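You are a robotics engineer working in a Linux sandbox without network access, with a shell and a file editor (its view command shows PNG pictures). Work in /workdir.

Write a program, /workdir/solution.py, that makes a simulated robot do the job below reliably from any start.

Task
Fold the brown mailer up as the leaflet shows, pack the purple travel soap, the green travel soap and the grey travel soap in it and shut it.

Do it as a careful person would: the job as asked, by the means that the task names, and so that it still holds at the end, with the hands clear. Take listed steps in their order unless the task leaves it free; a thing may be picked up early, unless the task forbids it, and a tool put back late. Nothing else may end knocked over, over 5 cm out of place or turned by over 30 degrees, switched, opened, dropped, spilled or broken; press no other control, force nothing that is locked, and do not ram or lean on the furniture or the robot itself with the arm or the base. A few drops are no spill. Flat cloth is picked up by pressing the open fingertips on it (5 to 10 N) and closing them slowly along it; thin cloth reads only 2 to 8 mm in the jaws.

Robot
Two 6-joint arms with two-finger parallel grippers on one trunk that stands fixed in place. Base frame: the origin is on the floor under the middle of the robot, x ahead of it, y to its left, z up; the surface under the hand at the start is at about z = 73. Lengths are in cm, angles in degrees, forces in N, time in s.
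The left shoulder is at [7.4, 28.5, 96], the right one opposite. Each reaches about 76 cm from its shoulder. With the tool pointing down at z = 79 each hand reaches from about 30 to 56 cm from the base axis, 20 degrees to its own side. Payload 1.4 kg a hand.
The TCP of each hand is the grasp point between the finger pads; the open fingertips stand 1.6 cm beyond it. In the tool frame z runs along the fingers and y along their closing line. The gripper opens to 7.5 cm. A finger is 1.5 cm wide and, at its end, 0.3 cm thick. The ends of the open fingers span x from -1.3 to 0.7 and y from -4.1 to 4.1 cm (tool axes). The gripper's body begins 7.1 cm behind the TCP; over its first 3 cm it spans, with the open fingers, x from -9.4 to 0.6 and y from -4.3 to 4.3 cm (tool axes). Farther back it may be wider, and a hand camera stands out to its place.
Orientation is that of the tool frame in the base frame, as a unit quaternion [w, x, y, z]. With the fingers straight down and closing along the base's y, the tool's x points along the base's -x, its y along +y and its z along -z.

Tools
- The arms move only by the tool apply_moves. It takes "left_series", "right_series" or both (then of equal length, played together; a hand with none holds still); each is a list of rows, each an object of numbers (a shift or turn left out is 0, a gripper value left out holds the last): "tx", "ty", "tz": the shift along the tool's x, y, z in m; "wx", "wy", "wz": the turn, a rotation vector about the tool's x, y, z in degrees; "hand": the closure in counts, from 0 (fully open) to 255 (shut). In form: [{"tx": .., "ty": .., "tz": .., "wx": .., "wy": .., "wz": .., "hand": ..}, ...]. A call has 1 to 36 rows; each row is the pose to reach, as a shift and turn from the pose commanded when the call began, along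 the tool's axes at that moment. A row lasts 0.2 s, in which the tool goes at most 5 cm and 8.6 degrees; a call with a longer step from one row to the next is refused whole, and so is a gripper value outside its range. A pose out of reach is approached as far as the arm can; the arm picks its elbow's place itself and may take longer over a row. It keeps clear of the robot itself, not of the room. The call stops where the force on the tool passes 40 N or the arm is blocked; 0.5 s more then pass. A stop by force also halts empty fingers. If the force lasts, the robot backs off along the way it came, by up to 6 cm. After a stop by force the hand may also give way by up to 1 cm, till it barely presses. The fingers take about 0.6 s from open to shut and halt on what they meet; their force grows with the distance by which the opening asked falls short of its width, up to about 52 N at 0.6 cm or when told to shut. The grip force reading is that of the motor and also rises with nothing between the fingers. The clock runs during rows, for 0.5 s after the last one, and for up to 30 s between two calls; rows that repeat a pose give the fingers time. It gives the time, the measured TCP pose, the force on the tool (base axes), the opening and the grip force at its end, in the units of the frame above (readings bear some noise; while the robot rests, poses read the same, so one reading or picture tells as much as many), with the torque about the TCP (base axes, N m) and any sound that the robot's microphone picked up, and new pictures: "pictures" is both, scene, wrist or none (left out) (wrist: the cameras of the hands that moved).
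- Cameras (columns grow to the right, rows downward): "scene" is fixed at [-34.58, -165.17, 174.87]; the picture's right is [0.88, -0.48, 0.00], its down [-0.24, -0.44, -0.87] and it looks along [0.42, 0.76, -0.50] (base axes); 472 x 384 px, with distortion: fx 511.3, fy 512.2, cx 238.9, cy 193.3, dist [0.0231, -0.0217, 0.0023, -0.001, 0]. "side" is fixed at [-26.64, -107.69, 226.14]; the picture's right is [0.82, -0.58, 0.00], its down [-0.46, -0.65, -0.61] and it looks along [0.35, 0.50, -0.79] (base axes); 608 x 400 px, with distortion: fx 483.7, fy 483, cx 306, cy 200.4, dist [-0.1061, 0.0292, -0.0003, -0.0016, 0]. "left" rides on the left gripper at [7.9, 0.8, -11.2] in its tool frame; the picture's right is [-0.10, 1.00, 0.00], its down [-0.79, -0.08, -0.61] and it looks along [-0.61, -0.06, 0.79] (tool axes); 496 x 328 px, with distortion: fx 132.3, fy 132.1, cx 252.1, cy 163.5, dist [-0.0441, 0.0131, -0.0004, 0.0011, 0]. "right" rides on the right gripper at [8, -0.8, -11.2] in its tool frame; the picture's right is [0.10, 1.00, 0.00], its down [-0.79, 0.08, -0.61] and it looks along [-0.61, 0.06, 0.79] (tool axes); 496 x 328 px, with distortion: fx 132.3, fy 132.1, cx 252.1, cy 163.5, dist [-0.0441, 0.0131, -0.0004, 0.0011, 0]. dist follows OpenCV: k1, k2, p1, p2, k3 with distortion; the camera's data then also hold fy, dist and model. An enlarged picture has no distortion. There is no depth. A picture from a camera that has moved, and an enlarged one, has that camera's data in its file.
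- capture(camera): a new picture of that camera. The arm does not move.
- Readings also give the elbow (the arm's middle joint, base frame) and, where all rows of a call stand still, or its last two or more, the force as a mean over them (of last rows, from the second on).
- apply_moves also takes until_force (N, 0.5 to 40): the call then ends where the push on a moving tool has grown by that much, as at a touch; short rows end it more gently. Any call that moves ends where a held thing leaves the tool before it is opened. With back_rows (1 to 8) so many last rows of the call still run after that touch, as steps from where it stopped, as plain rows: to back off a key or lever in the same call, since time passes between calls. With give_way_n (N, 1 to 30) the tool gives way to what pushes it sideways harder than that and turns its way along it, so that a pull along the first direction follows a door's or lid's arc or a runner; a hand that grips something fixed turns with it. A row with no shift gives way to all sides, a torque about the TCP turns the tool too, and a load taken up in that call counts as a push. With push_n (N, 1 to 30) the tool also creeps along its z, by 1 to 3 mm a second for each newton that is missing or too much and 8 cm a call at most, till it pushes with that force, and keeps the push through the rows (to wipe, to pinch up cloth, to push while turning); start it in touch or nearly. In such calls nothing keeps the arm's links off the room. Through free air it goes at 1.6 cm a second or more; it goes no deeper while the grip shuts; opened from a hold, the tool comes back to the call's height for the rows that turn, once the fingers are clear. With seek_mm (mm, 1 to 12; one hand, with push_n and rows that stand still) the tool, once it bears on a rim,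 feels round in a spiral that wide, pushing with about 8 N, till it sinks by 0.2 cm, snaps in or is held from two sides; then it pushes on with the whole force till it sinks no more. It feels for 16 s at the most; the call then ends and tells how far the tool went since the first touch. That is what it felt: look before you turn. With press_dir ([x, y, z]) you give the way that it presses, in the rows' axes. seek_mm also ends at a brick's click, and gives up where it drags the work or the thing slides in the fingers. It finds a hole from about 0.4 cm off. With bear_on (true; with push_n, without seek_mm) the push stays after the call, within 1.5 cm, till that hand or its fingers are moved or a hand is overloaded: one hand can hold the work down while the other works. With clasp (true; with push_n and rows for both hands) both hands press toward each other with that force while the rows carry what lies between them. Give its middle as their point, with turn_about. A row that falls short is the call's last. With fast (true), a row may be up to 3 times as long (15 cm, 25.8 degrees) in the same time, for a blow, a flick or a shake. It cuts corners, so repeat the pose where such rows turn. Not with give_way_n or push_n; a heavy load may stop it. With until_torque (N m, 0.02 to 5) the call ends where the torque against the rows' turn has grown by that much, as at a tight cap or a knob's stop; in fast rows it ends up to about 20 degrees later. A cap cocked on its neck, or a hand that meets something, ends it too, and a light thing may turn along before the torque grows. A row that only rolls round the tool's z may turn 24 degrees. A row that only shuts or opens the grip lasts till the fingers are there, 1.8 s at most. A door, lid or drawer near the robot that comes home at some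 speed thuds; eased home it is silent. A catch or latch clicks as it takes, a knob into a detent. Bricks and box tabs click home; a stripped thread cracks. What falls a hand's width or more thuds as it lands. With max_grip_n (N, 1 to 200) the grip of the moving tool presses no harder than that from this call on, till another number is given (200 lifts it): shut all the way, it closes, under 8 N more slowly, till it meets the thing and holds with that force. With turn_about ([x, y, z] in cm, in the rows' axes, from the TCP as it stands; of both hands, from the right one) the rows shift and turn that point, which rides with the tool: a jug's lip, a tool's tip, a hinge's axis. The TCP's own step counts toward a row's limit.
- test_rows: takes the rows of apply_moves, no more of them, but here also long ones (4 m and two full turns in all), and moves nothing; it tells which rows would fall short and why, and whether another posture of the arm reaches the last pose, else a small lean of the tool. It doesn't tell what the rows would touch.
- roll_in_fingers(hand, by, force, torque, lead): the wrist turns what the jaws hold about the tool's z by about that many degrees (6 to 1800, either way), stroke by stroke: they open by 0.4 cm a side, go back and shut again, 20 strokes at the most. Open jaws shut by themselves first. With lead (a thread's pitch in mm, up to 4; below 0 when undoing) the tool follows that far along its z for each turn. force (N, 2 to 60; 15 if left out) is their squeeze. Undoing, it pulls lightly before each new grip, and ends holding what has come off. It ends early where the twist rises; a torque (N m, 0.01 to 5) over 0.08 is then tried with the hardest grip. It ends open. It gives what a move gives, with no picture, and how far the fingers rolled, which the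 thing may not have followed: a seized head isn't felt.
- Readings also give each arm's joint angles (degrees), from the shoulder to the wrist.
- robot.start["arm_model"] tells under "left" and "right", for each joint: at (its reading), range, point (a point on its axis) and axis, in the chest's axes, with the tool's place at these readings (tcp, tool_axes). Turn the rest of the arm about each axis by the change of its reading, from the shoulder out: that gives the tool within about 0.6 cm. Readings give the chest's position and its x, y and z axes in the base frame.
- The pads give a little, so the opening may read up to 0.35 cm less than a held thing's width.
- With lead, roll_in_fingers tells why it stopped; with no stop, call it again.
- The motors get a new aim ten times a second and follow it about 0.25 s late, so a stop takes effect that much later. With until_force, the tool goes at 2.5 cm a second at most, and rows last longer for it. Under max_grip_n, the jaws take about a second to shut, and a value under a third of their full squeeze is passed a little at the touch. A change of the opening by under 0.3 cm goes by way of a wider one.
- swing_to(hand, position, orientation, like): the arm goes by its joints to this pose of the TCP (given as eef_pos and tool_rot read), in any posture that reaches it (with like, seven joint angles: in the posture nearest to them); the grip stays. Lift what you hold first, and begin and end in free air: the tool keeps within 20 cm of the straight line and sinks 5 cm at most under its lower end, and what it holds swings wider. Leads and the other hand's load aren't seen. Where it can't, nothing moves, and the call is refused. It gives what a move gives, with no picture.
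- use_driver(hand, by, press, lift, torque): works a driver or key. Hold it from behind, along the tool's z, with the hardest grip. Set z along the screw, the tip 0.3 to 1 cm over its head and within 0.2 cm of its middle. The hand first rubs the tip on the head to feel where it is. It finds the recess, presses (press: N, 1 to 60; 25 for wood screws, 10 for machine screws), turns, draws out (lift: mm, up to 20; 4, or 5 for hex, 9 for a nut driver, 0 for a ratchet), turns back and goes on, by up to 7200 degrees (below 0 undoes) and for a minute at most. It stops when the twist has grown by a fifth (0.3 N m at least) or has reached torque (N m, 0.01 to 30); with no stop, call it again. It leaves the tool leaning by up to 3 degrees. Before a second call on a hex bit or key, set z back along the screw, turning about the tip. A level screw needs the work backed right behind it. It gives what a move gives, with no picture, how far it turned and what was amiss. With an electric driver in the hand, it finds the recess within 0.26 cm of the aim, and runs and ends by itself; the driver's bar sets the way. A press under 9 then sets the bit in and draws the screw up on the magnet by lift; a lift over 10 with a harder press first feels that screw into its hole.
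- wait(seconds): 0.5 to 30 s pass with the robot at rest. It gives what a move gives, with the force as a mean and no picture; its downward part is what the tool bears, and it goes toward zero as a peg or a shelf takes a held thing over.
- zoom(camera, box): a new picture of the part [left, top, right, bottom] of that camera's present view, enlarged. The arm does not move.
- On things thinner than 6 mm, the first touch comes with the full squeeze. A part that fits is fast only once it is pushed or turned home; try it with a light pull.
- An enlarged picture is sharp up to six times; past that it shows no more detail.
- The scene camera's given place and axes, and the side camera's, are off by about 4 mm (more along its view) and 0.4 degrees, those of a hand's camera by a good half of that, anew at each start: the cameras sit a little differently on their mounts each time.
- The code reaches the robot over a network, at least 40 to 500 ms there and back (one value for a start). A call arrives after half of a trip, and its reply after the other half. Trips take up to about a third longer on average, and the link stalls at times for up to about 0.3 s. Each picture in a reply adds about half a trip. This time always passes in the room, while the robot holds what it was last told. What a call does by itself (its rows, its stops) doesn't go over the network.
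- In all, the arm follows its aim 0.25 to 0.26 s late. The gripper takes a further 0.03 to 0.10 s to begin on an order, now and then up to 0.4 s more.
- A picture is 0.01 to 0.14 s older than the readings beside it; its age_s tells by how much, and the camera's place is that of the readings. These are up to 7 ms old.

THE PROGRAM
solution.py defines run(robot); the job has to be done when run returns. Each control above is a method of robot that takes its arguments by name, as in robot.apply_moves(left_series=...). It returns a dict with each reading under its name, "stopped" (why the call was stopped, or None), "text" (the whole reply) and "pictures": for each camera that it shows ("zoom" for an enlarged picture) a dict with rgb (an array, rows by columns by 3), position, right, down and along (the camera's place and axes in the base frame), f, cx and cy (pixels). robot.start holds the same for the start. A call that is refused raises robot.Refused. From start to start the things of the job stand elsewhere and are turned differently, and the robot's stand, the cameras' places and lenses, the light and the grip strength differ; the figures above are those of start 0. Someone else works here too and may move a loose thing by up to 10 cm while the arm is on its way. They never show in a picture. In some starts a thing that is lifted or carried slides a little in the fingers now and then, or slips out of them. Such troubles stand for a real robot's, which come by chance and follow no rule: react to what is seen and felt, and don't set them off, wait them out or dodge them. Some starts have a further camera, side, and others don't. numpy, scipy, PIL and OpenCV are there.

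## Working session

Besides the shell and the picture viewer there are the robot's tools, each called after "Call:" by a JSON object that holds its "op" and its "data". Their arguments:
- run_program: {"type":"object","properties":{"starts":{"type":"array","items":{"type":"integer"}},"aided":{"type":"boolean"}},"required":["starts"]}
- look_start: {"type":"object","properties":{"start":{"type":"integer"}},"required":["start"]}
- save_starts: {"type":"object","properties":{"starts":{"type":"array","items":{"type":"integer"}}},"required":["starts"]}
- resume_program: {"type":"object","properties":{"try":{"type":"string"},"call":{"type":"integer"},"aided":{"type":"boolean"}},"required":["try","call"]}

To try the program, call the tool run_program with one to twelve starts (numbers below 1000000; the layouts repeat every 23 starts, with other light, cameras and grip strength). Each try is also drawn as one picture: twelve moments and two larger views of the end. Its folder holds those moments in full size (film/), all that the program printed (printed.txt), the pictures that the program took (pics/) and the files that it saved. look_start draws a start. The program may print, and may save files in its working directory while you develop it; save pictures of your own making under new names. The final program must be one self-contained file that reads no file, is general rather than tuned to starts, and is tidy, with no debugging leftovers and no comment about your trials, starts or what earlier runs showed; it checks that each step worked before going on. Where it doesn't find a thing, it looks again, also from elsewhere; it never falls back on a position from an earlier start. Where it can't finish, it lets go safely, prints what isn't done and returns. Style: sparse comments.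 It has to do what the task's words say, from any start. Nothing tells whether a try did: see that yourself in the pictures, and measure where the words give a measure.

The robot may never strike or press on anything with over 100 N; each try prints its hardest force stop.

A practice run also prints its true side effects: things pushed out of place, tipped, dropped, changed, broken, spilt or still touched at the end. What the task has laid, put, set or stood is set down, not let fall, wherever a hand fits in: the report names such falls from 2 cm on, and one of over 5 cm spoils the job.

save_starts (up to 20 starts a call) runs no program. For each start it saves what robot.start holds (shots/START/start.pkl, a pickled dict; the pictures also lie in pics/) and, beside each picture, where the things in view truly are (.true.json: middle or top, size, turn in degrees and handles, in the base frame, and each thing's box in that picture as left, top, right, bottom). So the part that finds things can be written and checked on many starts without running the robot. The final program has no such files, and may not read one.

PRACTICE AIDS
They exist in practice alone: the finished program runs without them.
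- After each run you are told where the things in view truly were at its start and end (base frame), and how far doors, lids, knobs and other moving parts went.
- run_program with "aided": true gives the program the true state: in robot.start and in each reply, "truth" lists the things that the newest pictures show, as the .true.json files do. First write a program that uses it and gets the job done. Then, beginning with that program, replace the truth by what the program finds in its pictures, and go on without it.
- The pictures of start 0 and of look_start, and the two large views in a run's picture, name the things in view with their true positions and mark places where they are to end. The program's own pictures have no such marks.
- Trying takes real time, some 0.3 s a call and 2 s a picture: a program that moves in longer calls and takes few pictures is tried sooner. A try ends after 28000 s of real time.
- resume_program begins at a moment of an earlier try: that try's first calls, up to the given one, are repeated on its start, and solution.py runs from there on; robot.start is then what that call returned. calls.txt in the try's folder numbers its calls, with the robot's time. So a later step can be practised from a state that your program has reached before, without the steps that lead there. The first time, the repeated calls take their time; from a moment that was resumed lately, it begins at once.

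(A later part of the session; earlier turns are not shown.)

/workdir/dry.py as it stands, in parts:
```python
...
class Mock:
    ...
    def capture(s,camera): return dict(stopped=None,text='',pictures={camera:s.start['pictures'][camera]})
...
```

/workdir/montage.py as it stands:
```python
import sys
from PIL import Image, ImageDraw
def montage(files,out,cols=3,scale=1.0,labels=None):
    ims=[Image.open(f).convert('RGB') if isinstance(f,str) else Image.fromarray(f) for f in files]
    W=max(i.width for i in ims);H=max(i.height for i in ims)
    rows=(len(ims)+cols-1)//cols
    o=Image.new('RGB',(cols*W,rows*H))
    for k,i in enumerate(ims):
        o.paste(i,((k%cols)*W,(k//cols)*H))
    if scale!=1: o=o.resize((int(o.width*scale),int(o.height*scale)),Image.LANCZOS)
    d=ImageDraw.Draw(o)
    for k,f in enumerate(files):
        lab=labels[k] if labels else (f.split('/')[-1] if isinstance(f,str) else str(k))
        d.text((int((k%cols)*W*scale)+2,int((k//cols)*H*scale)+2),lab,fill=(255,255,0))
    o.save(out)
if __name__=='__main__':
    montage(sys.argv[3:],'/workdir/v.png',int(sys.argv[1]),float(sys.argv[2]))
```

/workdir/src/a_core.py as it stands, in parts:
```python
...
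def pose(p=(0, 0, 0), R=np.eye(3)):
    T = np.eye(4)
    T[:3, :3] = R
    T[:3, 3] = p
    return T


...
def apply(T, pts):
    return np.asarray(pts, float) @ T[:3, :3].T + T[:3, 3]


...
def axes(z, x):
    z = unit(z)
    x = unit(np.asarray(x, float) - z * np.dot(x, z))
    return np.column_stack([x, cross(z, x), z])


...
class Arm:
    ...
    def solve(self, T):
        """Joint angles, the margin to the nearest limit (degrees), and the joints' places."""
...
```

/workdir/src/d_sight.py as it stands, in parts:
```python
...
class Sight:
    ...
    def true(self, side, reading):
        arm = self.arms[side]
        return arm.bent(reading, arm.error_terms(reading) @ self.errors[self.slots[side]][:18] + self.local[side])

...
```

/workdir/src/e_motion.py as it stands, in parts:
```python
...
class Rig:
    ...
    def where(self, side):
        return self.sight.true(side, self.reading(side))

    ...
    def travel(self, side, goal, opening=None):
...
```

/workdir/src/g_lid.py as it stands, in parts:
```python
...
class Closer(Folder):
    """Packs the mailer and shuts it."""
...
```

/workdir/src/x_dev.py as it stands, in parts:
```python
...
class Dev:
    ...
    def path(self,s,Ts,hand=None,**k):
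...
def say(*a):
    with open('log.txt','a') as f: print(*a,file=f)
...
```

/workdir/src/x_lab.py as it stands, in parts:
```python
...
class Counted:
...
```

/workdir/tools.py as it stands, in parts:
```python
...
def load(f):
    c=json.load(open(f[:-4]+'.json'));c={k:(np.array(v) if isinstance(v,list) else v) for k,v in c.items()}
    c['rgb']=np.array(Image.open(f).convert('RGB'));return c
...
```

View /workdir/v.png

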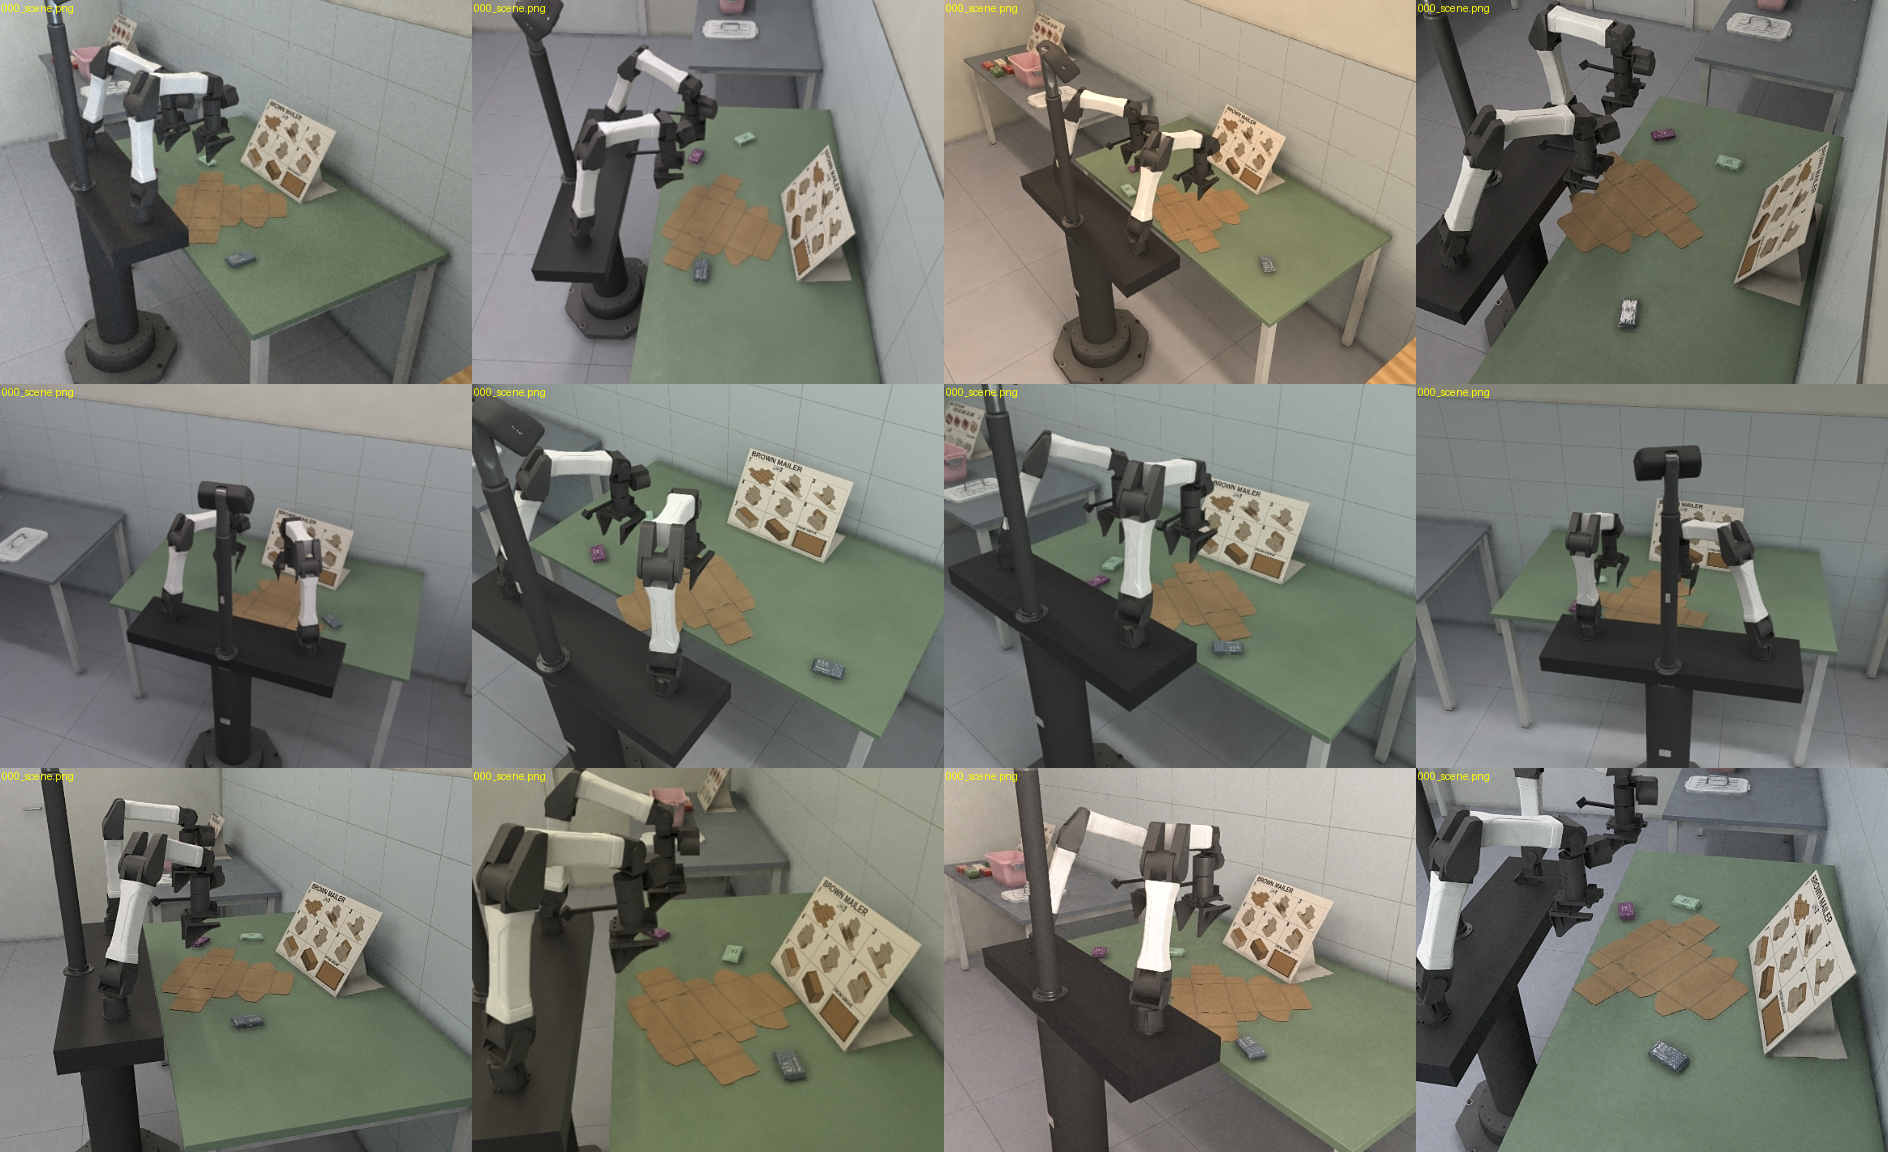

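```bash
cd /workdir; python3 montage.py 4 0.9 $(for s in 0 3 8 19 30 33; do echo shots/$s/pics/000_left.png shots/$s/pics/000_right.png; done); python3 - <<'E'
import pickle,numpy as np,json
for s in range(0,23):
    r=pickle.load(open(f'/workdir/shots/{s}/start.pkl','rb'))
    print(s,r['left_eef_pos'],r['right_eef_pos'],r['chest position'],list(r['pictures']))
print([k for k in r if k not in('pictures',)]);print(r['text'][:300])
E
```

```text
0 [27.02, 2.52, 94.24] [31.17, -24.1, 99.77] [0.0, -0.02, 96.02] ['scene', 'right', 'left', 'side']
1 [26.19, 7.53, 98.11] [28.54, -17.32, 99.8] [0.0, 0.0, 96.0] ['scene', 'right', 'left', 'side']
2 [24.98, 47.85, 100.28] [27.25, -44.6, 99.39] [-0.0, -0.01, 96.02] ['scene', 'right', 'left', 'side']
3 [36.7, 14.37, 94.27] [31.19, -11.75, 98.74] [-0.0, 0.01, 96.0] ['scene', 'right', 'left', 'side']
4 [36.77, 39.72, 94.12] [27.14, -1.82, 94.11] [-0.0, -0.02, 96.0] ['scene', 'right', 'left', 'side']
5 [26.94, 3.51, 98.85] [37.85, -24.46, 94.15] [-0.01, -0.01, 95.99] ['scene', 'right', 'left', 'side']
6 [25.87, 8.55, 101.45] [29.29, -16.11, 101.81] [0.01, 0.01, 96.0] ['scene', 'right', 'left', 'side']
7 [28.78, 27.3, 102.39] [27.24, -0.78, 94.26] [-0.0, -0.01, 96.01] ['scene', 'right', 'left', 'side']
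8 [25.55, 29.99, 102.03] [27.26, 1.69, 94.15] [0.01, 0.01, 96.01] ['scene', 'right', 'left', 'side']
9 [31.12, 12.29, 97.28] [35.77, -16.44, 94.13] [-0.02, -0.01, 96.01] ['scene', 'right', 'left', 'side']
10 [30.71, 24.85, 100.17] [32.24, -7.99, 94.15] [0.0, -0.01, 96.0] ['scene', 'right', 'left', 'side']
11 [30.7, 13.3, 98.92] [30.64, -13.25, 100.01] [0.0, 0.01, 96.01] ['scene', 'right', 'left', 'side']
12 [34.37, 19.63, 94.17] [25.35, -10.14, 101.25] [0.03, 0.01, 95.99] ['scene', 'right', 'left']
13 [36.94, 21.32, 94.14] [33.25, -51.68, 94.11] [-0.01, 0.01, 96.0] ['scene', 'right', 'left', 'side']
14 [36.57, 14.84, 94.24] [31.79, -9.92, 96.84] [-0.0, 0.01, 96.0] ['scene', 'right', 'left', 'side']
15 [29.72, 26.16, 98.16] [27.17, -1.54, 94.26] [-0.01, -0.0, 96.01] ['scene', 'right', 'left', 'side']
16 [25.62, 9.23, 101.42] [30.5, -13.34, 98.56] [0.01, 0.0, 96.0] ['scene', 'right', 'left', 'side']
17 [36.09, 21.79, 94.19] [25.76, -8.81, 99.77] [0.0, -0.01, 96.0] ['scene', 'right', 'left', 'side']
18 [28.78, 56.75, 94.23] [26.45, -6.48, 97.34] [-0.0, 0.01, 96.01] ['scene', 'right', 'left', 'side']
19 [36.51, 15.14, 94.17] [28.7, -17.06, 98.59] [-0.01, -0.01, 96.01] ['scene', 'right', 'left', 'side']
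20 [35.28, 36.5, 94.06] [27.31, -2.38, 98.86] [-0.01, 0.0, 95.99] ['scene', 'right', 'left', 'side']
21 [32.52, 7.33, 94.34] [31.84, -23.28, 98.76] [-0.01, 0.0, 95.99] ['scene', 'right', 'left', 'side']
22 [25.45, 10.04, 101.32] [29.98, -14.73, 98.49] [0.01, 0.02, 95.99] ['scene', 'right', 'left', 'side']
['stopped', 'text', 't', 'left_eef_pos', 'left_tool_rot', 'left_ft_force', 'left_wrist_torque', 'left_gripper_width', 'left_grip_force', 'left_joint angles', 'left_elbow', 'right_eef_pos', 'right_tool_rot', 'right_ft_force', 'right_wrist_torque', 'right_gripper_width', 'right_grip_force', 'right_joint angles', 'right_elbow', 'chest position', 'chest axes', 'arm_model']
t: 0.0
left_eef_pos: [25.45, 10.04, 101.32]
left_tool_rot: [0.003, 0.002, 1.0, 0.0]
left_ft_force: [0.2, 0.2, 0.5]
left_wrist_torque: [-0.01, 0.04, 0.01]
left_gripper_width: 7.49
left_grip_force: 0.1
left_joint angles: [40.0, 8.8, 0.0, 87.6, 83.5, 90.2, 39.8]
left_elbow: [10.6, 26.1, 122.12]
right_e
```

View /workdir/v.png

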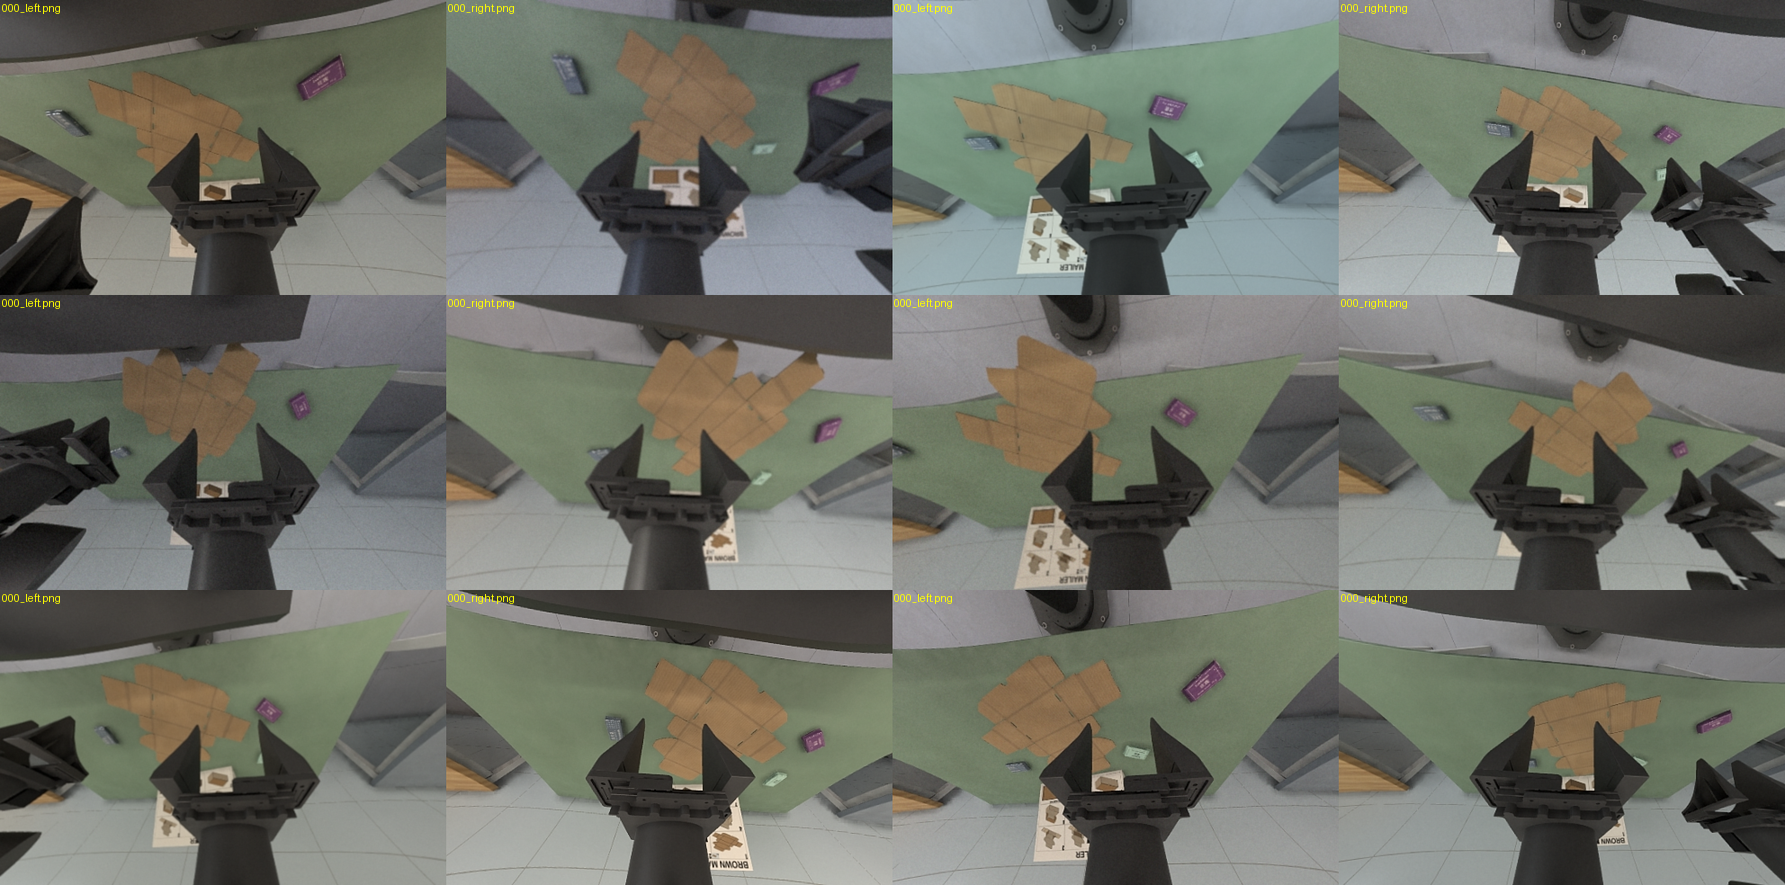

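```bash
cd /workdir; cat > /tmp/t.py <<'E'
import sys,pickle,json;sys.path.insert(0,'/workdir/src')
from x_lab import *
r=pickle.load(open('/workdir/shots/14/start.pkl','rb'))
A={s:Arm(r,s) for s in SIDES};print(A['left'].range)
for p,z,x in (([42,15,100],[.15,-.25,-1],[0,1,0]),([42,15,103],[.3,-.3,-1],[-.3,1,0]),([44,16,100],[.25,-.2,-1],[-.2,1,0]),([36,40,100],[.35,0,-1],[-1,0,0]),([40,36,100],[.45,0,-1],[-1,0,0])):
    T=pose(p,axes(z,x));q,m,_=A['left'].solve(T);print(q.round(),round(m),apply(T,[7.9,.8,-11.2]).round())
for s in range(23):
    th={}
    for cam in ('scene','left','right','side'):
        f=f'shots/{s}/pics/000_{cam}.true.json'
        if os.path.exists(f):
            for t in json.load(open(f))['things']:
                if t['name'] in('brown mailer','travel soap') or 'mailer' not in t['name']: th[(t['name'],tuple(t.get('centre',t.get('top'))))]=t
    print(s,[(n[:6],c[:2],t['yaw']) for (n,c),t in th.items()])
E
python3 /tmp/t.py
```

```text
[[-148.  173.]
 [ -88.  118.]
 [   2.  175.]
 [ -88.   88.]
 [   2.  178.]
 [-118.  118.]]
[-25.  18.  79.  70.  99.  65.] 18 [ 41.  25. 109.]
[-24.  13.  79.  66.  98.  50.] 22 [ 38.  26. 111.]
[-23.  19.  78.  66.  95.  56.] 22 [ 41.  26. 109.]
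[19.  2. 98. 62. 96. 18.] 26 [ 25.  41. 108.]
[11.  3. 97. 56. 94. 10.] 32 [ 28.  37. 107.]
0 [('brown ', (37.0, -14.1), -120.0), ('travel', (26.4, 22.5), 124.0), ('travel', (52.2, 17.6), -81.0), ('travel', (30.6, -50.7), 1.0)]
1 [('brown ', (44.7, -7.1), -124.0), ('travel', (38.0, 18.4), 53.0), ('travel', (36.5, 32.5), -165.0), ('travel', (32.0, -52.4), 110.0)]
2 [('brown ', (44.7, -3.4), -68.0), ('travel', (43.9, 37.7), 100.0), ('travel', (62.9, 32.3), -14.0), ('travel', (44.5, -38.7), -51.0)]
3 [('brown ', (47.1, -7.4), -113.0), ('travel', (41.1, 27.5), -109.0), ('travel', (62.4, 40.4), -146.0), ('travel', (47.1, -32.7), 88.0)]
4 [('brown ', (42.1, 16.4), -100.0), ('travel', (38.0, 44.9), -6.0), ('travel', (58.0, 42.5), 116.0), ('travel', (48.3, -30.1), -9.0)]
5 [('brown ', (42.7, -13.4), -103.0), ('travel', (48.0, 31.2), 173.0), ('travel', (33.2, 17.8), 83.0), ('travel', (48.5, -58.7), 58.0)]
6 [('brown ', (31.8, -6.9), -60.0), ('travel', (32.8, 30.8), -119.0), ('travel', (57.7, 23.6), 84.0), ('travel', (32.2, -39.4), -110.0)]
7 [('brown ', (36.1, 13.6), -116.0), ('travel', (38.6, 44.9), 48.0), ('travel', (60.2, 44.7), -12.0), ('travel', (41.9, -21.0), -179.0)]
8 [('brown ', (39.2, 22.5), 149.0), ('travel', (34.0, 54.7), 35.0), ('travel', (61.8, 48.5), 179.0), ('travel', (52.6, -21.4), -73.0)]
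9 [('brown ', (40.8, -7.6), -79.0), ('travel', (39.0, 35.2), 40.0), ('travel', (69.3, 23.9), 89.0), ('travel', (38.2, -40.2), -176.0)]
10 [('brown ', (42.0, 1.1), -69.0), ('travel', (35.5, 47.1), 136.0), ('travel', (58.5, 30.3), -112.0), ('travel', (62.6, -20.3), 94.0)]
11 [('brown ', (36.6, -4.9), -99.0), ('travel', (27.0, 36.7), -132.0), ('travel', (49.3, 22.5), -133.0), ('travel', (40.0, -33.5), -127.0)]
12 [('brown ', (31.4, -3.3), -85.0), ('travel', (35.5, 29.4), -77.0), ('travel', (56.3, 36.0), -108.0), ('travel', (31.0, -41.8), 31.0)]
13 [('brown ', (43.6, -9.1), -125.0), ('travel', (34.0, 43.9), 54.0), ('travel', (55.8, 27.7), 133.0), ('travel', (32.0, -37.5), -107.0)]
14 [('brown ', (46.9, -2.9), -85.0), ('travel', (42.4, 25.9), 11.0), ('travel', (54.5, 37.3), 102.0), ('travel', (49.8, -45.8), -98.0)]
15 [('brown ', (46.5, 14.8), -125.0), ('travel', (34.0, 35.4), 109.0), ('travel', (52.8, 43.6), 165.0), ('travel', (57.6, -22.9), -29.0)]
16 [('brown ', (28.3, -3.9), -77.0), ('travel', (41.2, 24.3), -98.0), ('travel', (50.9, 33.5), -101.0), ('travel', (34.3, -48.4), -105.0)]
17 [('brown ', (47.9, 0.3), -143.0), ('travel', (33.1, 22.8), 75.0), ('travel', (54.8, 52.7), 72.0), ('travel', (31.3, -34.9), -179.0)]
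18 [('brown ', (50.0, 2.0), 107.0), ('travel', (45.3, 42.8), 87.0), ('travel', (60.7, 40.2), -22.0), ('travel', (53.9, -37.7), 40.0)]
19 [('brown ', (51.5, -10.0), 60.0), ('travel', (43.5, 33.2), 54.0), ('travel', (70.5, 32.4), 46.0), ('travel', (44.1, -59.2), -77.0)]
20 [('brown ', (37.1, 8.3), -112.0), ('travel', (33.3, 41.9), -38.0), ('travel', (54.0, 49.4), 132.0), ('travel', (40.3, -29.1), 109.0)]
21 [('brown ', (51.0, -18.3), 60.0), ('travel', (30.8, 16.0), 2.0), ('travel', (43.7, 22.2), 20.0), ('travel', (32.6, -41.5), 131.0)]
22 [('brown ', (34.9, -7.8), -154.0), ('travel', (32.5, 23.6), -159.0), ('travel', (54.9, 36.5), 106.0), ('travel', (29.1, -41.1), 120.0)]
```

```bash
cd /workdir; cat > solution.py <<'E'
import sys
sys.path.insert(0,'/workdir/src')
from x_lab import *
def run(robot):
    robot=Counted(robot);j=Closer(robot);out=[(robot.start,robot.start.get('truth'))]
    for p,z,x in (([42,17,101],[.25,-.25,-1],[-.2,1,0]),([38,33,100],[.4,0,-1],[-1,0,0])):
        order=sorted(SIDES,key=lambda s:-abs(j.where(s)[1,3])) 
        for s in order:
            m=np.array([1,1 if s=='left' else -1,1])
            try: j.travel(s,pose(m*p,axes(m*z,m*x)))
            except Trouble as e: say(e)
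        for c in list(SIDES)+list(j.fixed):
            r=robot.capture(camera=c);out.append(({**j.reply,'pictures':r['pictures']},r.get('truth')))
    pickle.dump(out,open('survey.pkl','wb'))
E
python3 dry.py 8; python3 dry.py 21; python3 dry.py 18
```

```text
   ! 1 apply_moves NEAR -0.7 
   ! 2 apply_moves NEAR 0.3 
robot time 16 cpu 0
robot time 14 cpu 0
robot time 17 cpu 0grep: log.txt: No such file or directory
grep: log.txt: No such file or directory
```

```bash
cd /workdir; sed -i 's/for p,z,x in .*/for p,z,x in (([38,33,100],[.4,0,-1],[-1,0,0]),([42,18,101],[.25,-.25,-1],[-.2,1,0])):/' solution.py; for s in 8 21 18 4 0; do python3 dry.py $s 2>/dev/null; done
```

```text
robot time 13 cpu 0
robot time 13 cpu 0
robot time 15 cpu 0
robot time 13 cpu 0
robot time 13 cpu 0
```

Call:
{"op": "run_program", "data": {"starts": [9,19,8,12,25,44], "aided": true}}

```text
start 9: the program ran to its end; ended at 14 s after 12 calls; force stops 0; side effects: none; picture: runs/079_start9/film.png
truly, at the start (base frame, cm): brown mailer middle [40.8, -7.6, 73.1], turned -79.0 degrees; travel soap middle [39.0, 35.2, 73.9], turned 40.0 degrees; brown mailer inside top [41.2, -7.5, 73.3], turned -79.0 degrees; travel soap middle [69.3, 23.9, 73.9], turned 89.0 degrees; travel soap middle [38.2, -40.2, 73.9], turned -176.0 degrees; brown mailer right front ear middle [34.5, -21.5, 73.1], turned to -0.0 degrees (shut 90.0, open 0.0); brown mailer front wall middle [32.0, -9.3, 73.1], turned to -0.0 degrees (shut 90.0, open 0.0); brown mailer right outer wall middle [43.6, -21.3, 73.1], turned to -0.0 degrees (shut 90.0, open 0.0); brown mailer right wall top middle [44.4, -25.2, 73.1], turned to 0.0 degrees (shut 90.0, open 0.0); brown mailer left inner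 wall middle [36.6, 13.9, 73.1], turned to 0.0 degrees (shut 90.0, open 0.0); brown mailer left wall top middle [37.3, 10.1, 73.1], turned to 0.0 degrees (shut 90.0, open 0.0); brown mailer left outer wall middle [38.1, 6.2, 73.1], turned to -0.0 degrees (shut 90.0, open 0.0); brown mailer left front ear middle [29.7, 2.9, 73.1], turned to -0.0 degrees (shut 90.0, open 0.0); brown mailer right inner wall middle [45.1, -29.1, 73.1], turned to 0.0 degrees (shut 90.0, open 0.0); brown mailer right back ear middle [52.0, -18.0, 73.1], turned to 0.0 degrees (shut 90.0, open 0.0); brown mailer back wall middle [49.7, -5.8, 73.1], turned to -0.0 degrees (shut 90.0, open 0.0)
truly, at the end (base frame, cm): brown mailer middle [40.8, -7.6, 73.1], turned -79.0 degrees; travel soap middle [39.0, 35.2, 73.9], turned 40.0 degrees; brown mailer inside top [41.2, -7.5, 73.3], turned -79.0 degrees; travel soap middle [69.3, 23.9, 73.9], turned 89.0 degrees; travel soap middle [38.2, -40.2, 73.9], turned -176.0 degrees; brown mailer right outer wall middle [43.6, -21.3, 73.1], turned to -0.0 degrees (shut 90.0, open 0.0); brown mailer left inner wall middle [36.6, 13.9, 73.1], turned to 0.0 degrees (shut 90.0, open 0.0); brown mailer right wall top middle [44.4, -25.2, 73.1], turned to 0.0 degrees (shut 90.0, open 0.0); brown mailer right front ear middle [34.5, -21.5, 73.1], turned to -0.0 degrees (shut 90.0, open 0.0); brown mailer left wall top middle [37.3, 10.1, 73.1], turned to 0.0 degrees (shut 90.0, open 0.0); brown mailer right back ear middle [52.0, -18.0, 73.1], turned to 0.0 degrees (shut 90.0, open 0.0); brown mailer right inner wall middle [45.1, -29.1, 73.1], turned to 0.0 degrees (shut 90.0, open 0.0); brown mailer left outer wall middle [38.1, 6.2, 73.1], turned to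 -0.0 degrees (shut 90.0, open 0.0); brown mailer left back ear middle [47.2, 6.3, 73.1], turned to 0.0 degrees (shut 90.0, open 0.0); brown mailer front wall middle [32.0, -9.3, 73.1], turned to -0.0 degrees (shut 90.0, open 0.0); brown mailer back wall middle [49.7, -5.8, 73.1], turned to -0.0 degrees (shut 90.0, open 0.0)
truly, parts that move: brown mailer right front ear turns from 90 (shut) to 0 (open) degrees: -0 at the start, -0 to -0 on the way, -0 at the end; brown mailer front wall turns from 90 (shut) to 0 (open) degrees: -0 at the start, -0 to -0 on the way, -0 at the end; brown mailer right outer wall turns from 90 (shut) to 0 (open) degrees: -0 at the start, -0 to -0 on the way, -0 at the end; brown mailer right wall top turns from 90 (shut) to 0 (open) degrees: 0 at the start, 0 to 0 on the way, 0 at the end; brown mailer left inner wall turns from 90 (shut) to 0 (open) degrees: 0 at the start, 0 to 0 on the way, 0 at the end; brown mailer left wall top turns from 90 (shut) to 0 (open) degrees: 0 at the start, 0 to 0 on the way, 0 at the end; brown mailer left outer wall turns from 90 (shut) to 0 (open) degrees: -0 at the start, -0 to -0 on the way, -0 at the end; brown mailer left front ear turns from 90 (shut) to 0 (open) degrees: -0 at the start, -0 to -0 on the way, -0 at the end

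start 19: the program ran to its end; ended at 15 s after 12 calls; force stops 0; side effects: none; picture: runs/079_start19/film.png
truly, at the start (base frame, cm): brown mailer middle [51.5, -10.0, 73.1], turned 60.0 degrees; travel soap middle [43.5, 33.2, 73.9], turned 54.0 degrees; brown mailer inside top [51.2, -9.8, 73.3], turned 60.0 degrees; travel soap middle [70.5, 32.4, 73.9], turned 46.0 degrees; travel soap middle [44.1, -59.2, 73.9], turned -77.0 degrees; brown mailer right lid wing middle [41.8, 9.2, 73.1], turned to 0.0 degrees (shut 90.0, open 0.0); brown mailer tuck flap middle [28.5, 3.1, 73.1], turned to -0.0 degrees (shut 90.0, open 0.0); brown mailer left lid wing middle [30.1, -11.5, 73.1], turned to 0.0 degrees (shut 90.0, open 0.0); brown mailer left back ear middle [37.6, -16.4, 73.1], turned to 0.0 degrees (shut 90.0, open 0.0); brown mailer right back ear middle [49.9, 5.2, 73.1], turned to 0.0 degrees (shut 90.0, open 0.0); brown mailer lid middle [35.9, -1.1, 73.1], turned to -0.0 degrees (shut 90.0, open 0.0); brown mailer left wall top middle [42.6, -25.6, 73.1], turned to 0.0 degrees (shut 90.0, open 0.0); brown mailer left outer wall middle [44.6, -22.2, 73.1], turned to -0.0 degrees (shut 90.0, open 0.0); brown mailer left inner wall middle [40.7, -29.0, 73.1], turned to 0.0 degrees (shut 90.0, open 0.0); brown mailer back wall middle [43.6, -5.5, 73.1], turned to -0.0 degrees (shut 90.0, open 0.0); brown mailer right outer wall middle [58.4, 2.2, 73.1], turned to -0.0 degrees (shut 90.0, open 0.0)
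truly, at the end (base frame, cm): brown mailer middle [51.5, -10.0, 73.1], turned 60.0 degrees; travel soap middle [43.5, 33.2, 73.9], turned 54.0 degrees; brown mailer inside top [51.2, -9.8, 73.3], turned 60.0 degrees; travel soap middle [70.5, 32.4, 73.9], turned 46.0 degrees; travel soap middle [44.1, -59.2, 73.9], turned -77.0 degrees; brown mailer left outer wall middle [44.6, -22.2, 73.1], turned to -0.0 degrees (shut 90.0, open 0.0); brown mailer left back ear middle [37.6, -16.4, 73.1], turned to 0.0 degrees (shut 90.0, open 0.0); brown mailer right lid wing middle [41.8, 9.2, 73.1], turned to 0.0 degrees (shut 90.0, open 0.0); brown mailer left wall top middle [42.6, -25.6, 73.1], turned to 0.0 degrees (shut 90.0, open 0.0); brown mailer left inner wall middle [40.7, -29.0, 73.1], turned to 0.0 degrees (shut 90.0, open 0.0); brown mailer back wall middle [43.6, -5.5, 73.1], turned to -0.0 degrees (shut 90.0, open 0.0); brown mailer left front ear middle [53.1, -25.2, 73.1], turned to -0.0 degrees (shut 90.0, open 0.0); brown mailer left lid wing middle [30.1, -11.5, 73.1], turned to 0.0 degrees (shut 90.0, open 0.0); brown mailer right back ear middle [49.9, 5.2, 73.1], turned to 0.0 degrees (shut 90.0, open 0.0); brown mailer front wall middle [59.3, -14.5, 73.1], turned to -0.0 degrees (shut 90.0, open 0.0); brown mailer lid middle [35.9, -1.1, 73.1], turned to -0.0 degrees (shut 90.0, open 0.0)
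truly, parts that move: brown mailer right lid wing turns from 90 (shut) to 0 (open) degrees: 0 at the start, 0 to 0 on the way, 0 at the end; brown mailer tuck flap turns from 90 (shut) to 0 (open) degrees: -0 at the start, -0 to -0 on the way, -0 at the end; brown mailer left lid wing turns from 90 (shut) to 0 (open) degrees: 0 at the start, 0 to 0 on the way, 0 at the end; brown mailer left back ear turns from 90 (shut) to 0 (open) degrees: 0 at the start, 0 to 0 on the way, 0 at the end; brown mailer right back ear turns from 90 (shut) to 0 (open) degrees: 0 at the start, 0 to 0 on the way, 0 at the end; brown mailer lid turns from 90 (shut) to 0 (open) degrees: -0 at the start, -0 to -0 on the way, -0 at the end; brown mailer left wall top turns from 90 (shut) to 0 (open) degrees: 0 at the start, 0 to 0 on the way, 0 at the end; brown mailer left outer wall turns from 90 (shut) to 0 (open) degrees: -0 at the start, -0 to -0 on the way, -0 at the end

start 8: the program ran to its end; ended at 16 s after 12 calls; force stops 0; side effects: none; picture: runs/079_start8/film.png
truly, at the start (base frame, cm): brown mailer middle [39.2, 22.5, 73.1], turned 149.0 degrees; travel soap middle [34.0, 54.7, 73.9], turned 35.0 degrees; brown mailer inside top [39.0, 22.1, 73.3], turned 149.0 degrees; travel soap middle [61.8, 48.5, 73.9], turned 179.0 degrees; travel soap middle [52.6, -21.4, 73.9], turned -73.0 degrees; brown mailer tuck flap middle [25.7, -0.3, 73.1], turned to -0.0 degrees (shut 90.0, open 0.0); brown mailer lid middle [30.0, 7.1, 73.1], turned to -0.0 degrees (shut 90.0, open 0.0); brown mailer right lid wing middle [19.8, 13.2, 73.1], turned to 0.0 degrees (shut 90.0, open 0.0); brown mailer left lid wing middle [40.3, 1.0, 73.1], turned to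 0.0 degrees (shut 90.0, open 0.0); brown mailer back wall middle [34.6, 14.7, 73.1], turned to -0.0 degrees (shut 90.0, open 0.0); brown mailer right back ear middle [24.0, 21.2, 73.1], turned to 0.0 degrees (shut 90.0, open 0.0); brown mailer left back ear middle [45.3, 8.5, 73.1], turned to 0.0 degrees (shut 90.0, open 0.0); brown mailer right outer wall middle [27.2, 29.6, 73.1], turned to -0.0 degrees (shut 90.0, open 0.0); brown mailer right wall top middle [23.7, 31.7, 73.1], turned to -0.0 degrees (shut 90.0, open 0.0); brown mailer right inner wall middle [20.4, 33.7, 73.1], turned to -0.0 degrees (shut 90.0, open 0.0); brown mailer right front ear middle [33.1, 36.5, 73.1], turned to -0.0 degrees (shut 90.0, open 0.0)
truly, at the end (base frame, cm): brown mailer middle [39.2, 22.5, 73.1], turned 149.0 degrees; travel soap middle [34.0, 54.7, 73.9], turned 35.0 degrees; brown mailer inside top [39.0, 22.1, 73.3], turned 149.0 degrees; travel soap middle [61.8, 48.5, 73.9], turned 179.0 degrees; travel soap middle [52.6, -21.4, 73.9], turned -73.0 degrees; brown mailer back wall middle [34.6, 14.7, 73.1], turned to -0.0 degrees (shut 90.0, open 0.0); brown mailer left outer wall middle [51.2, 15.3, 73.1], turned to -0.0 degrees (shut 90.0, open 0.0); brown mailer left back ear middle [45.3, 8.5, 73.1], turned to 0.0 degrees (shut 90.0, open 0.0); brown mailer front wall middle [43.8, 30.2, 73.1], turned to -0.0 degrees (shut 90.0, open 0.0); brown mailer left front ear middle [54.4, 23.8, 73.1], turned to -0.0 degrees (shut 90.0, open 0.0); brown mailer left wall top middle [54.7, 13.3, 73.1], turned to 0.0 degrees (shut 90.0, open 0.0); brown mailer lid middle [30.0, 7.1, 73.1], turned to -0.0 degrees (shut 90.0, open 0.0); brown mailer left lid wing middle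 [40.3, 1.0, 73.1], turned to 0.0 degrees (shut 90.0, open 0.0); brown mailer left inner wall middle [58.0, 11.3, 73.1], turned to 0.0 degrees (shut 90.0, open 0.0); brown mailer right back ear middle [24.0, 21.2, 73.1], turned to 0.0 degrees (shut 90.0, open 0.0); brown mailer right outer wall middle [27.2, 29.6, 73.1], turned to -0.0 degrees (shut 90.0, open 0.0)
truly, parts that move: brown mailer tuck flap turns from 90 (shut) to 0 (open) degrees: -0 at the start, -0 to -0 on the way, -0 at the end; brown mailer lid turns from 90 (shut) to 0 (open) degrees: -0 at the start, -0 to -0 on the way, -0 at the end; brown mailer right lid wing turns from 90 (shut) to 0 (open) degrees: 0 at the start, 0 to 0 on the way, 0 at the end; brown mailer left lid wing turns from 90 (shut) to 0 (open) degrees: 0 at the start, 0 to 0 on the way, 0 at the end; brown mailer back wall turns from 90 (shut) to 0 (open) degrees: -0 at the start, -0 to -0 on the way, -0 at the end; brown mailer right back ear turns from 90 (shut) to 0 (open) degrees: 0 at the start, 0 to 0 on the way, 0 at the end; brown mailer left back ear turns from 90 (shut) to 0 (open) degrees: 0 at the start, 0 to 0 on the way, 0 at the end; brown mailer right outer wall turns from 90 (shut) to 0 (open) degrees: -0 at the start, -0 to -0 on the way, -0 at the end

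start 12: the program ran to its end; ended at 16 s after 10 calls; force stops 0; side effects: none; picture: runs/079_start12/film.png
truly, at the start (base frame, cm): brown mailer middle [31.4, -3.3, 73.1], turned -85.0 degrees; travel soap middle [35.5, 29.4, 73.9], turned -77.0 degrees; brown mailer inside top [31.8, -3.3, 73.3], turned -85.0 degrees; travel soap middle [56.3, 36.0, 73.9], turned -108.0 degrees; travel soap middle [31.0, -41.8, 73.9], turned 31.0 degrees; brown mailer left inner wall middle [29.6, 18.5, 73.1], turned to 0.0 degrees (shut 90.0, open 0.0); brown mailer left wall top middle [29.9, 14.6, 73.1], turned to 0.0 degrees (shut 90.0, open 0.0); brown mailer left outer wall middle [30.2, 10.6, 73.1], turned to -0.0 degrees (shut 90.0, open 0.0); brown mailer left back ear middle [39.2, 9.8, 73.1], turned to 0.0 degrees (shut 90.0, open 0.0); brown mailer left lid wing middle [48.2, 10.1, 73.1], turned to 0.0 degrees (shut 90.0, open 0.0); brown mailer left front ear middle [21.5, 8.3, 73.1], turned to -0.0 degrees (shut 90.0, open 0.0); brown mailer right front ear middle [23.6, -16.4, 73.1], turned to -0.0 degrees (shut 90.0, open 0.0); brown mailer front wall middle [22.4, -4.1, 73.1], turned to -0.0 degrees (shut 90.0, open 0.0); brown mailer right outer wall middle [32.6, -17.3, 73.1], turned to -0.0 degrees (shut 90.0, open 0.0); brown mailer right wall top middle [32.9, -21.2, 73.1], turned to 0.0 degrees (shut 90.0, open 0.0); brown mailer back wall middle [40.4, -2.5, 73.1], turned to -0.0 degrees (shut 90.0, open 0.0)
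truly, at the end (base frame, cm): brown mailer middle [31.4, -3.3, 73.1], turned -85.0 degrees; travel soap middle [35.5, 29.4, 73.9], turned -77.0 degrees; brown mailer inside top [31.8, -3.3, 73.3], turned -85.0 degrees; travel soap middle [56.3, 36.0, 73.9], turned -108.0 degrees; travel soap middle [31.0, -41.8, 73.9], turned 31.0 degrees; brown mailer right back ear middle [41.3, -14.9, 73.1], turned to 0.0 degrees (shut 90.0, open 0.0); brown mailer left back ear middle [39.2, 9.8, 73.1], turned to 0.0 degrees (shut 90.0, open 0.0); brown mailer right wall top middle [32.9, -21.2, 73.1], turned to 0.0 degrees (shut 90.0, open 0.0); brown mailer right outer wall middle [32.6, -17.3, 73.1], turned to -0.0 degrees (shut 90.0, open 0.0); brown mailer right lid wing middle [50.2, -13.7, 73.1], turned to 0.0 degrees (shut 90.0, open 0.0); brown mailer left lid wing middle [48.2, 10.1, 73.1], turned to 0.0 degrees (shut 90.0, open 0.0); brown mailer right inner wall middle [33.3, -25.1, 73.1], turned to 0.0 degrees (shut 90.0, open 0.0); brown mailer left inner wall middle [29.6, 18.5, 73.1], turned to 0.0 degrees (shut 90.0, open 0.0); brown mailer left wall top middle [29.9, 14.6, 73.1], turned to 0.0 degrees (shut 90.0, open 0.0); brown mailer left outer wall middle [30.2, 10.6, 73.1], turned to -0.0 degrees (shut 90.0, open 0.0); brown mailer back wall middle [40.4, -2.5, 73.1], turned to -0.0 degrees (shut 90.0, open 0.0)
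truly, parts that move: brown mailer left inner wall turns from 90 (shut) to 0 (open) degrees: 0 at the start, 0 to 0 on the way, 0 at the end; brown mailer left wall top turns from 90 (shut) to 0 (open) degrees: 0 at the start, 0 to 0 on the way, 0 at the end; brown mailer left outer wall turns from 90 (shut) to 0 (open) degrees: -0 at the start, -0 to -0 on the way, -0 at the end; brown mailer left back ear turns from 90 (shut) to 0 (open) degrees: 0 at the start, 0 to 0 on the way, 0 at the end; brown mailer left lid wing turns from 90 (shut) to 0 (open) degrees: 0 at the start, 0 to 0 on the way, 0 at the end; brown mailer left front ear turns from 90 (shut) to 0 (open) degrees: -0 at the start, -0 to -0 on the way, -0 at the end; brown mailer right front ear turns from 90 (shut) to 0 (open) degrees: -0 at the start, -0 to -0 on the way, -0 at the end; brown mailer front wall turns from 90 (shut) to 0 (open) degrees: -0 at the start, -0 to -0 on the way, -0 at the end

start 25: the program ran to its end; ended at 18 s after 12 calls; force stops 0; side effects: none; picture: runs/079_start25/film.png
truly, at the start (base frame, cm): brown mailer middle [44.7, -3.4, 73.1], turned -68.0 degrees; travel soap middle [43.9, 37.7, 73.9], turned 100.0 degrees; brown mailer inside top [45.0, -3.3, 73.3], turned -68.0 degrees; travel soap middle [62.9, 32.3, 73.9], turned -14.0 degrees; travel soap middle [44.5, -38.7, 73.9], turned -51.0 degrees; brown mailer front wall middle [36.3, -6.7, 73.1], turned to -0.0 degrees (shut 90.0, open 0.0); brown mailer left inner wall middle [36.6, 16.9, 73.1], turned to 0.0 degrees (shut 90.0, open 0.0); brown mailer right front ear middle [41.0, -18.2, 73.1], turned to -0.0 degrees (shut 90.0, open 0.0); brown mailer left wall top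 middle [38.0, 13.3, 73.1], turned to 0.0 degrees (shut 90.0, open 0.0); brown mailer left front ear middle [31.8, 4.8, 73.1], turned to -0.0 degrees (shut 90.0, open 0.0); brown mailer left outer wall middle [39.5, 9.6, 73.1], turned to -0.0 degrees (shut 90.0, open 0.0); brown mailer right outer wall middle [49.8, -16.4, 73.1], turned to -0.0 degrees (shut 90.0, open 0.0); brown mailer right wall top middle [51.3, -20.1, 73.1], turned to 0.0 degrees (shut 90.0, open 0.0); brown mailer left back ear middle [48.4, 11.4, 73.1], turned to 0.0 degrees (shut 90.0, open 0.0); brown mailer back wall middle [53.1, -0.1, 73.1], turned to -0.0 degrees (shut 90.0, open 0.0); brown mailer right inner wall middle [52.8, -23.8, 73.1], turned to 0.0 degrees (shut 90.0, open 0.0)
truly, at the end (base frame, cm): brown mailer middle [44.7, -3.4, 73.1], turned -68.0 degrees; travel soap middle [43.9, 37.7, 73.9], turned 100.0 degrees; brown mailer inside top [45.0, -3.3, 73.3], turned -68.0 degrees; travel soap middle [62.9, 32.3, 73.9], turned -14.0 degrees; travel soap middle [44.5, -38.7, 73.9], turned -51.0 degrees; brown mailer right front ear middle [41.0, -18.2, 73.1], turned to -0.0 degrees (shut 90.0, open 0.0); brown mailer left inner wall middle [36.6, 16.9, 73.1], turned to 0.0 degrees (shut 90.0, open 0.0); brown mailer left wall top middle [38.0, 13.3, 73.1], turned to 0.0 degrees (shut 90.0, open 0.0); brown mailer right outer wall middle [49.8, -16.4, 73.1], turned to -0.0 degrees (shut 90.0, open 0.0); brown mailer right wall top middle [51.3, -20.1, 73.1], turned to 0.0 degrees (shut 90.0, open 0.0); brown mailer left outer wall middle [39.5, 9.6, 73.1], turned to -0.0 degrees (shut 90.0, open 0.0); brown mailer left back ear middle [48.4, 11.4, 73.1], turned to 0.0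 degrees (shut 90.0, open 0.0); brown mailer right inner wall middle [52.8, -23.8, 73.1], turned to 0.0 degrees (shut 90.0, open 0.0); brown mailer front wall middle [36.3, -6.7, 73.1], turned to -0.0 degrees (shut 90.0, open 0.0); brown mailer left lid wing middle [56.9, 14.3, 73.1], turned to 0.0 degrees (shut 90.0, open 0.0); brown mailer right back ear middle [57.5, -11.6, 73.1], turned to 0.0 degrees (shut 90.0, open 0.0)
truly, parts that move: brown mailer front wall turns from 90 (shut) to 0 (open) degrees: -0 at the start, -0 to -0 on the way, -0 at the end; brown mailer left inner wall turns from 90 (shut) to 0 (open) degrees: 0 at the start, 0 to 0 on the way, 0 at the end; brown mailer right front ear turns from 90 (shut) to 0 (open) degrees: -0 at the start, -0 to -0 on the way, -0 at the end; brown mailer left wall top turns from 90 (shut) to 0 (open) degrees: 0 at the start, 0 to 0 on the way, 0 at the end; brown mailer left front ear turns from 90 (shut) to 0 (open) degrees: -0 at the start, -0 to -0 on the way, -0 at the end; brown mailer left outer wall turns from 90 (shut) to 0 (open) degrees: -0 at the start, -0 to -0 on the way, -0 at the end; brown mailer right outer wall turns from 90 (shut) to 0 (open) degrees: -0 at the start, -0 to -0 on the way, -0 at the end; brown mailer right wall top turns from 90 (shut) to 0 (open) degrees: 0 at the start, 0 to 0 on the way, 0 at the end

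start 44: the program ran to its end; ended at 15 s after 12 calls; force stops 0; side effects: none; picture: runs/079_start44/film.png
truly, at the start (base frame, cm): brown mailer middle [51.0, -18.3, 73.1], turned 60.0 degrees; travel soap middle [30.8, 16.0, 73.9], turned 2.0 degrees; brown mailer inside top [50.7, -18.1, 73.3], turned 60.0 degrees; travel soap middle [43.7, 22.2, 73.9], turned 20.0 degrees; travel soap middle [32.6, -41.5, 73.9], turned 131.0 degrees; brown mailer left back ear middle [37.2, -24.7, 73.1], turned to 0.0 degrees (shut 90.0, open 0.0); brown mailer left outer wall middle [44.1, -30.5, 73.1], turned to -0.0 degrees (shut 90.0, open 0.0); brown mailer tuck flap middle [28.0, -5.3, 73.1], turned to -0.0 degrees (shut 90.0, open 0.0); brown mailer left lid wing middle [29.6, -19.9, 73.1], turned to 0.0 degrees (shut 90.0, open 0.0); brown mailer left wall top middle [42.2, -34.0, 73.1], turned to 0.0 degrees (shut 90.0, open 0.0); brown mailer back wall middle [43.2, -13.9, 73.1], turned to -0.0 degrees (shut 90.0, open 0.0); brown mailer left inner wall middle [40.2, -37.4, 73.1], turned to 0.0 degrees (shut 90.0, open 0.0); brown mailer right lid wing middle [41.4, 0.8, 73.1], turned to 0.0 degrees (shut 90.0, open 0.0); brown mailer lid middle [35.4, -9.5, 73.1], turned to -0.0 degrees (shut 90.0, open 0.0); brown mailer left front ear middle [52.7, -33.5, 73.1], turned to -0.0 degrees (shut 90.0, open 0.0); brown mailer front wall middle [58.9, -22.8, 73.1], turned to -0.0 degrees (shut 90.0, open 0.0)
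truly, at the end (base frame, cm): brown mailer middle [51.0, -18.3, 73.1], turned 60.0 degrees; travel soap middle [30.8, 16.0, 73.9], turned 2.0 degrees; brown mailer inside top [50.7, -18.1, 73.3], turned 60.0 degrees; travel soap middle [43.7, 22.2, 73.9], turned 20.0 degrees; travel soap middle [32.6, -41.5, 73.9], turned 131.0 degrees; brown mailer back wall middle [43.2, -13.9, 73.1], turned to -0.0 degrees (shut 90.0, open 0.0); brown mailer left back ear middle [37.2, -24.7, 73.1], turned to 0.0 degrees (shut 90.0, open 0.0); brown mailer lid middle [35.4, -9.5, 73.1], turned to -0.0 degrees (shut 90.0, open 0.0); brown mailer left outer wall middle [44.1, -30.5, 73.1], turned to -0.0 degrees (shut 90.0, open 0.0); brown mailer left lid wing middle [29.6, -19.9, 73.1], turned to 0.0 degrees (shut 90.0, open 0.0); brown mailer left wall top middle [42.2, -34.0, 73.1], turned to 0.0 degrees (shut 90.0, open 0.0); brown mailer right back ear middle [49.4, -3.2, 73.1], turned to 0.0 degrees (shut 90.0, open 0.0); brown mailer right lid wing middle [41.4, 0.8, 73.1], turned to 0.0 degrees (shut 90.0, open 0.0); brown mailer front wall middle [58.9, -22.8, 73.1], turned to -0.0 degrees (shut 90.0, open 0.0); brown mailer left front ear middle [52.7, -33.5, 73.1], turned to -0.0 degrees (shut 90.0, open 0.0); brown mailer left inner wall middle [40.2, -37.4, 73.1], turned to 0.0 degrees (shut 90.0, open 0.0)
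truly, parts that move: brown mailer left back ear turns from 90 (shut) to 0 (open) degrees: 0 at the start, 0 to 0 on the way, 0 at the end; brown mailer left outer wall turns from 90 (shut) to 0 (open) degrees: -0 at the start, -0 to -0 on the way, -0 at the end; brown mailer tuck flap turns from 90 (shut) to 0 (open) degrees: -0 at the start, -0 to -0 on the way, -0 at the end; brown mailer left lid wing turns from 90 (shut) to 0 (open) degrees: 0 at the start, 0 to 0 on the way, 0 at the end; brown mailer left wall top turns from 90 (shut) to 0 (open) degrees: 0 at the start, 0 to 0 on the way, 0 at the end; brown mailer back wall turns from 90 (shut) to 0 (open) degrees: -0 at the start, -0 to -0 on the way, -0 at the end; brown mailer left inner wall turns from 90 (shut) to 0 (open) degrees: 0 at the start, 0 to 0 on the way, 0 at the end; brown mailer right lid wing turns from 90 (shut) to 0 (open) degrees: 0 at the start, 0 to 0 on the way, 0 at the end
```

```bash
cd /workdir; python3 - <<'E'
import pickle
from montage import montage
ims=[]
for s in (9,19,8,25):
    o=pickle.load(open(f'runs/079_start{s}/survey.pkl','rb'))
    ims+=[p['rgb'] for r,_ in o[1:] for n,p in r['pictures'].items() if n in('left','right')]
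montage(ims,'v.png',4,0.9)
E
```

```text
(no output)
```

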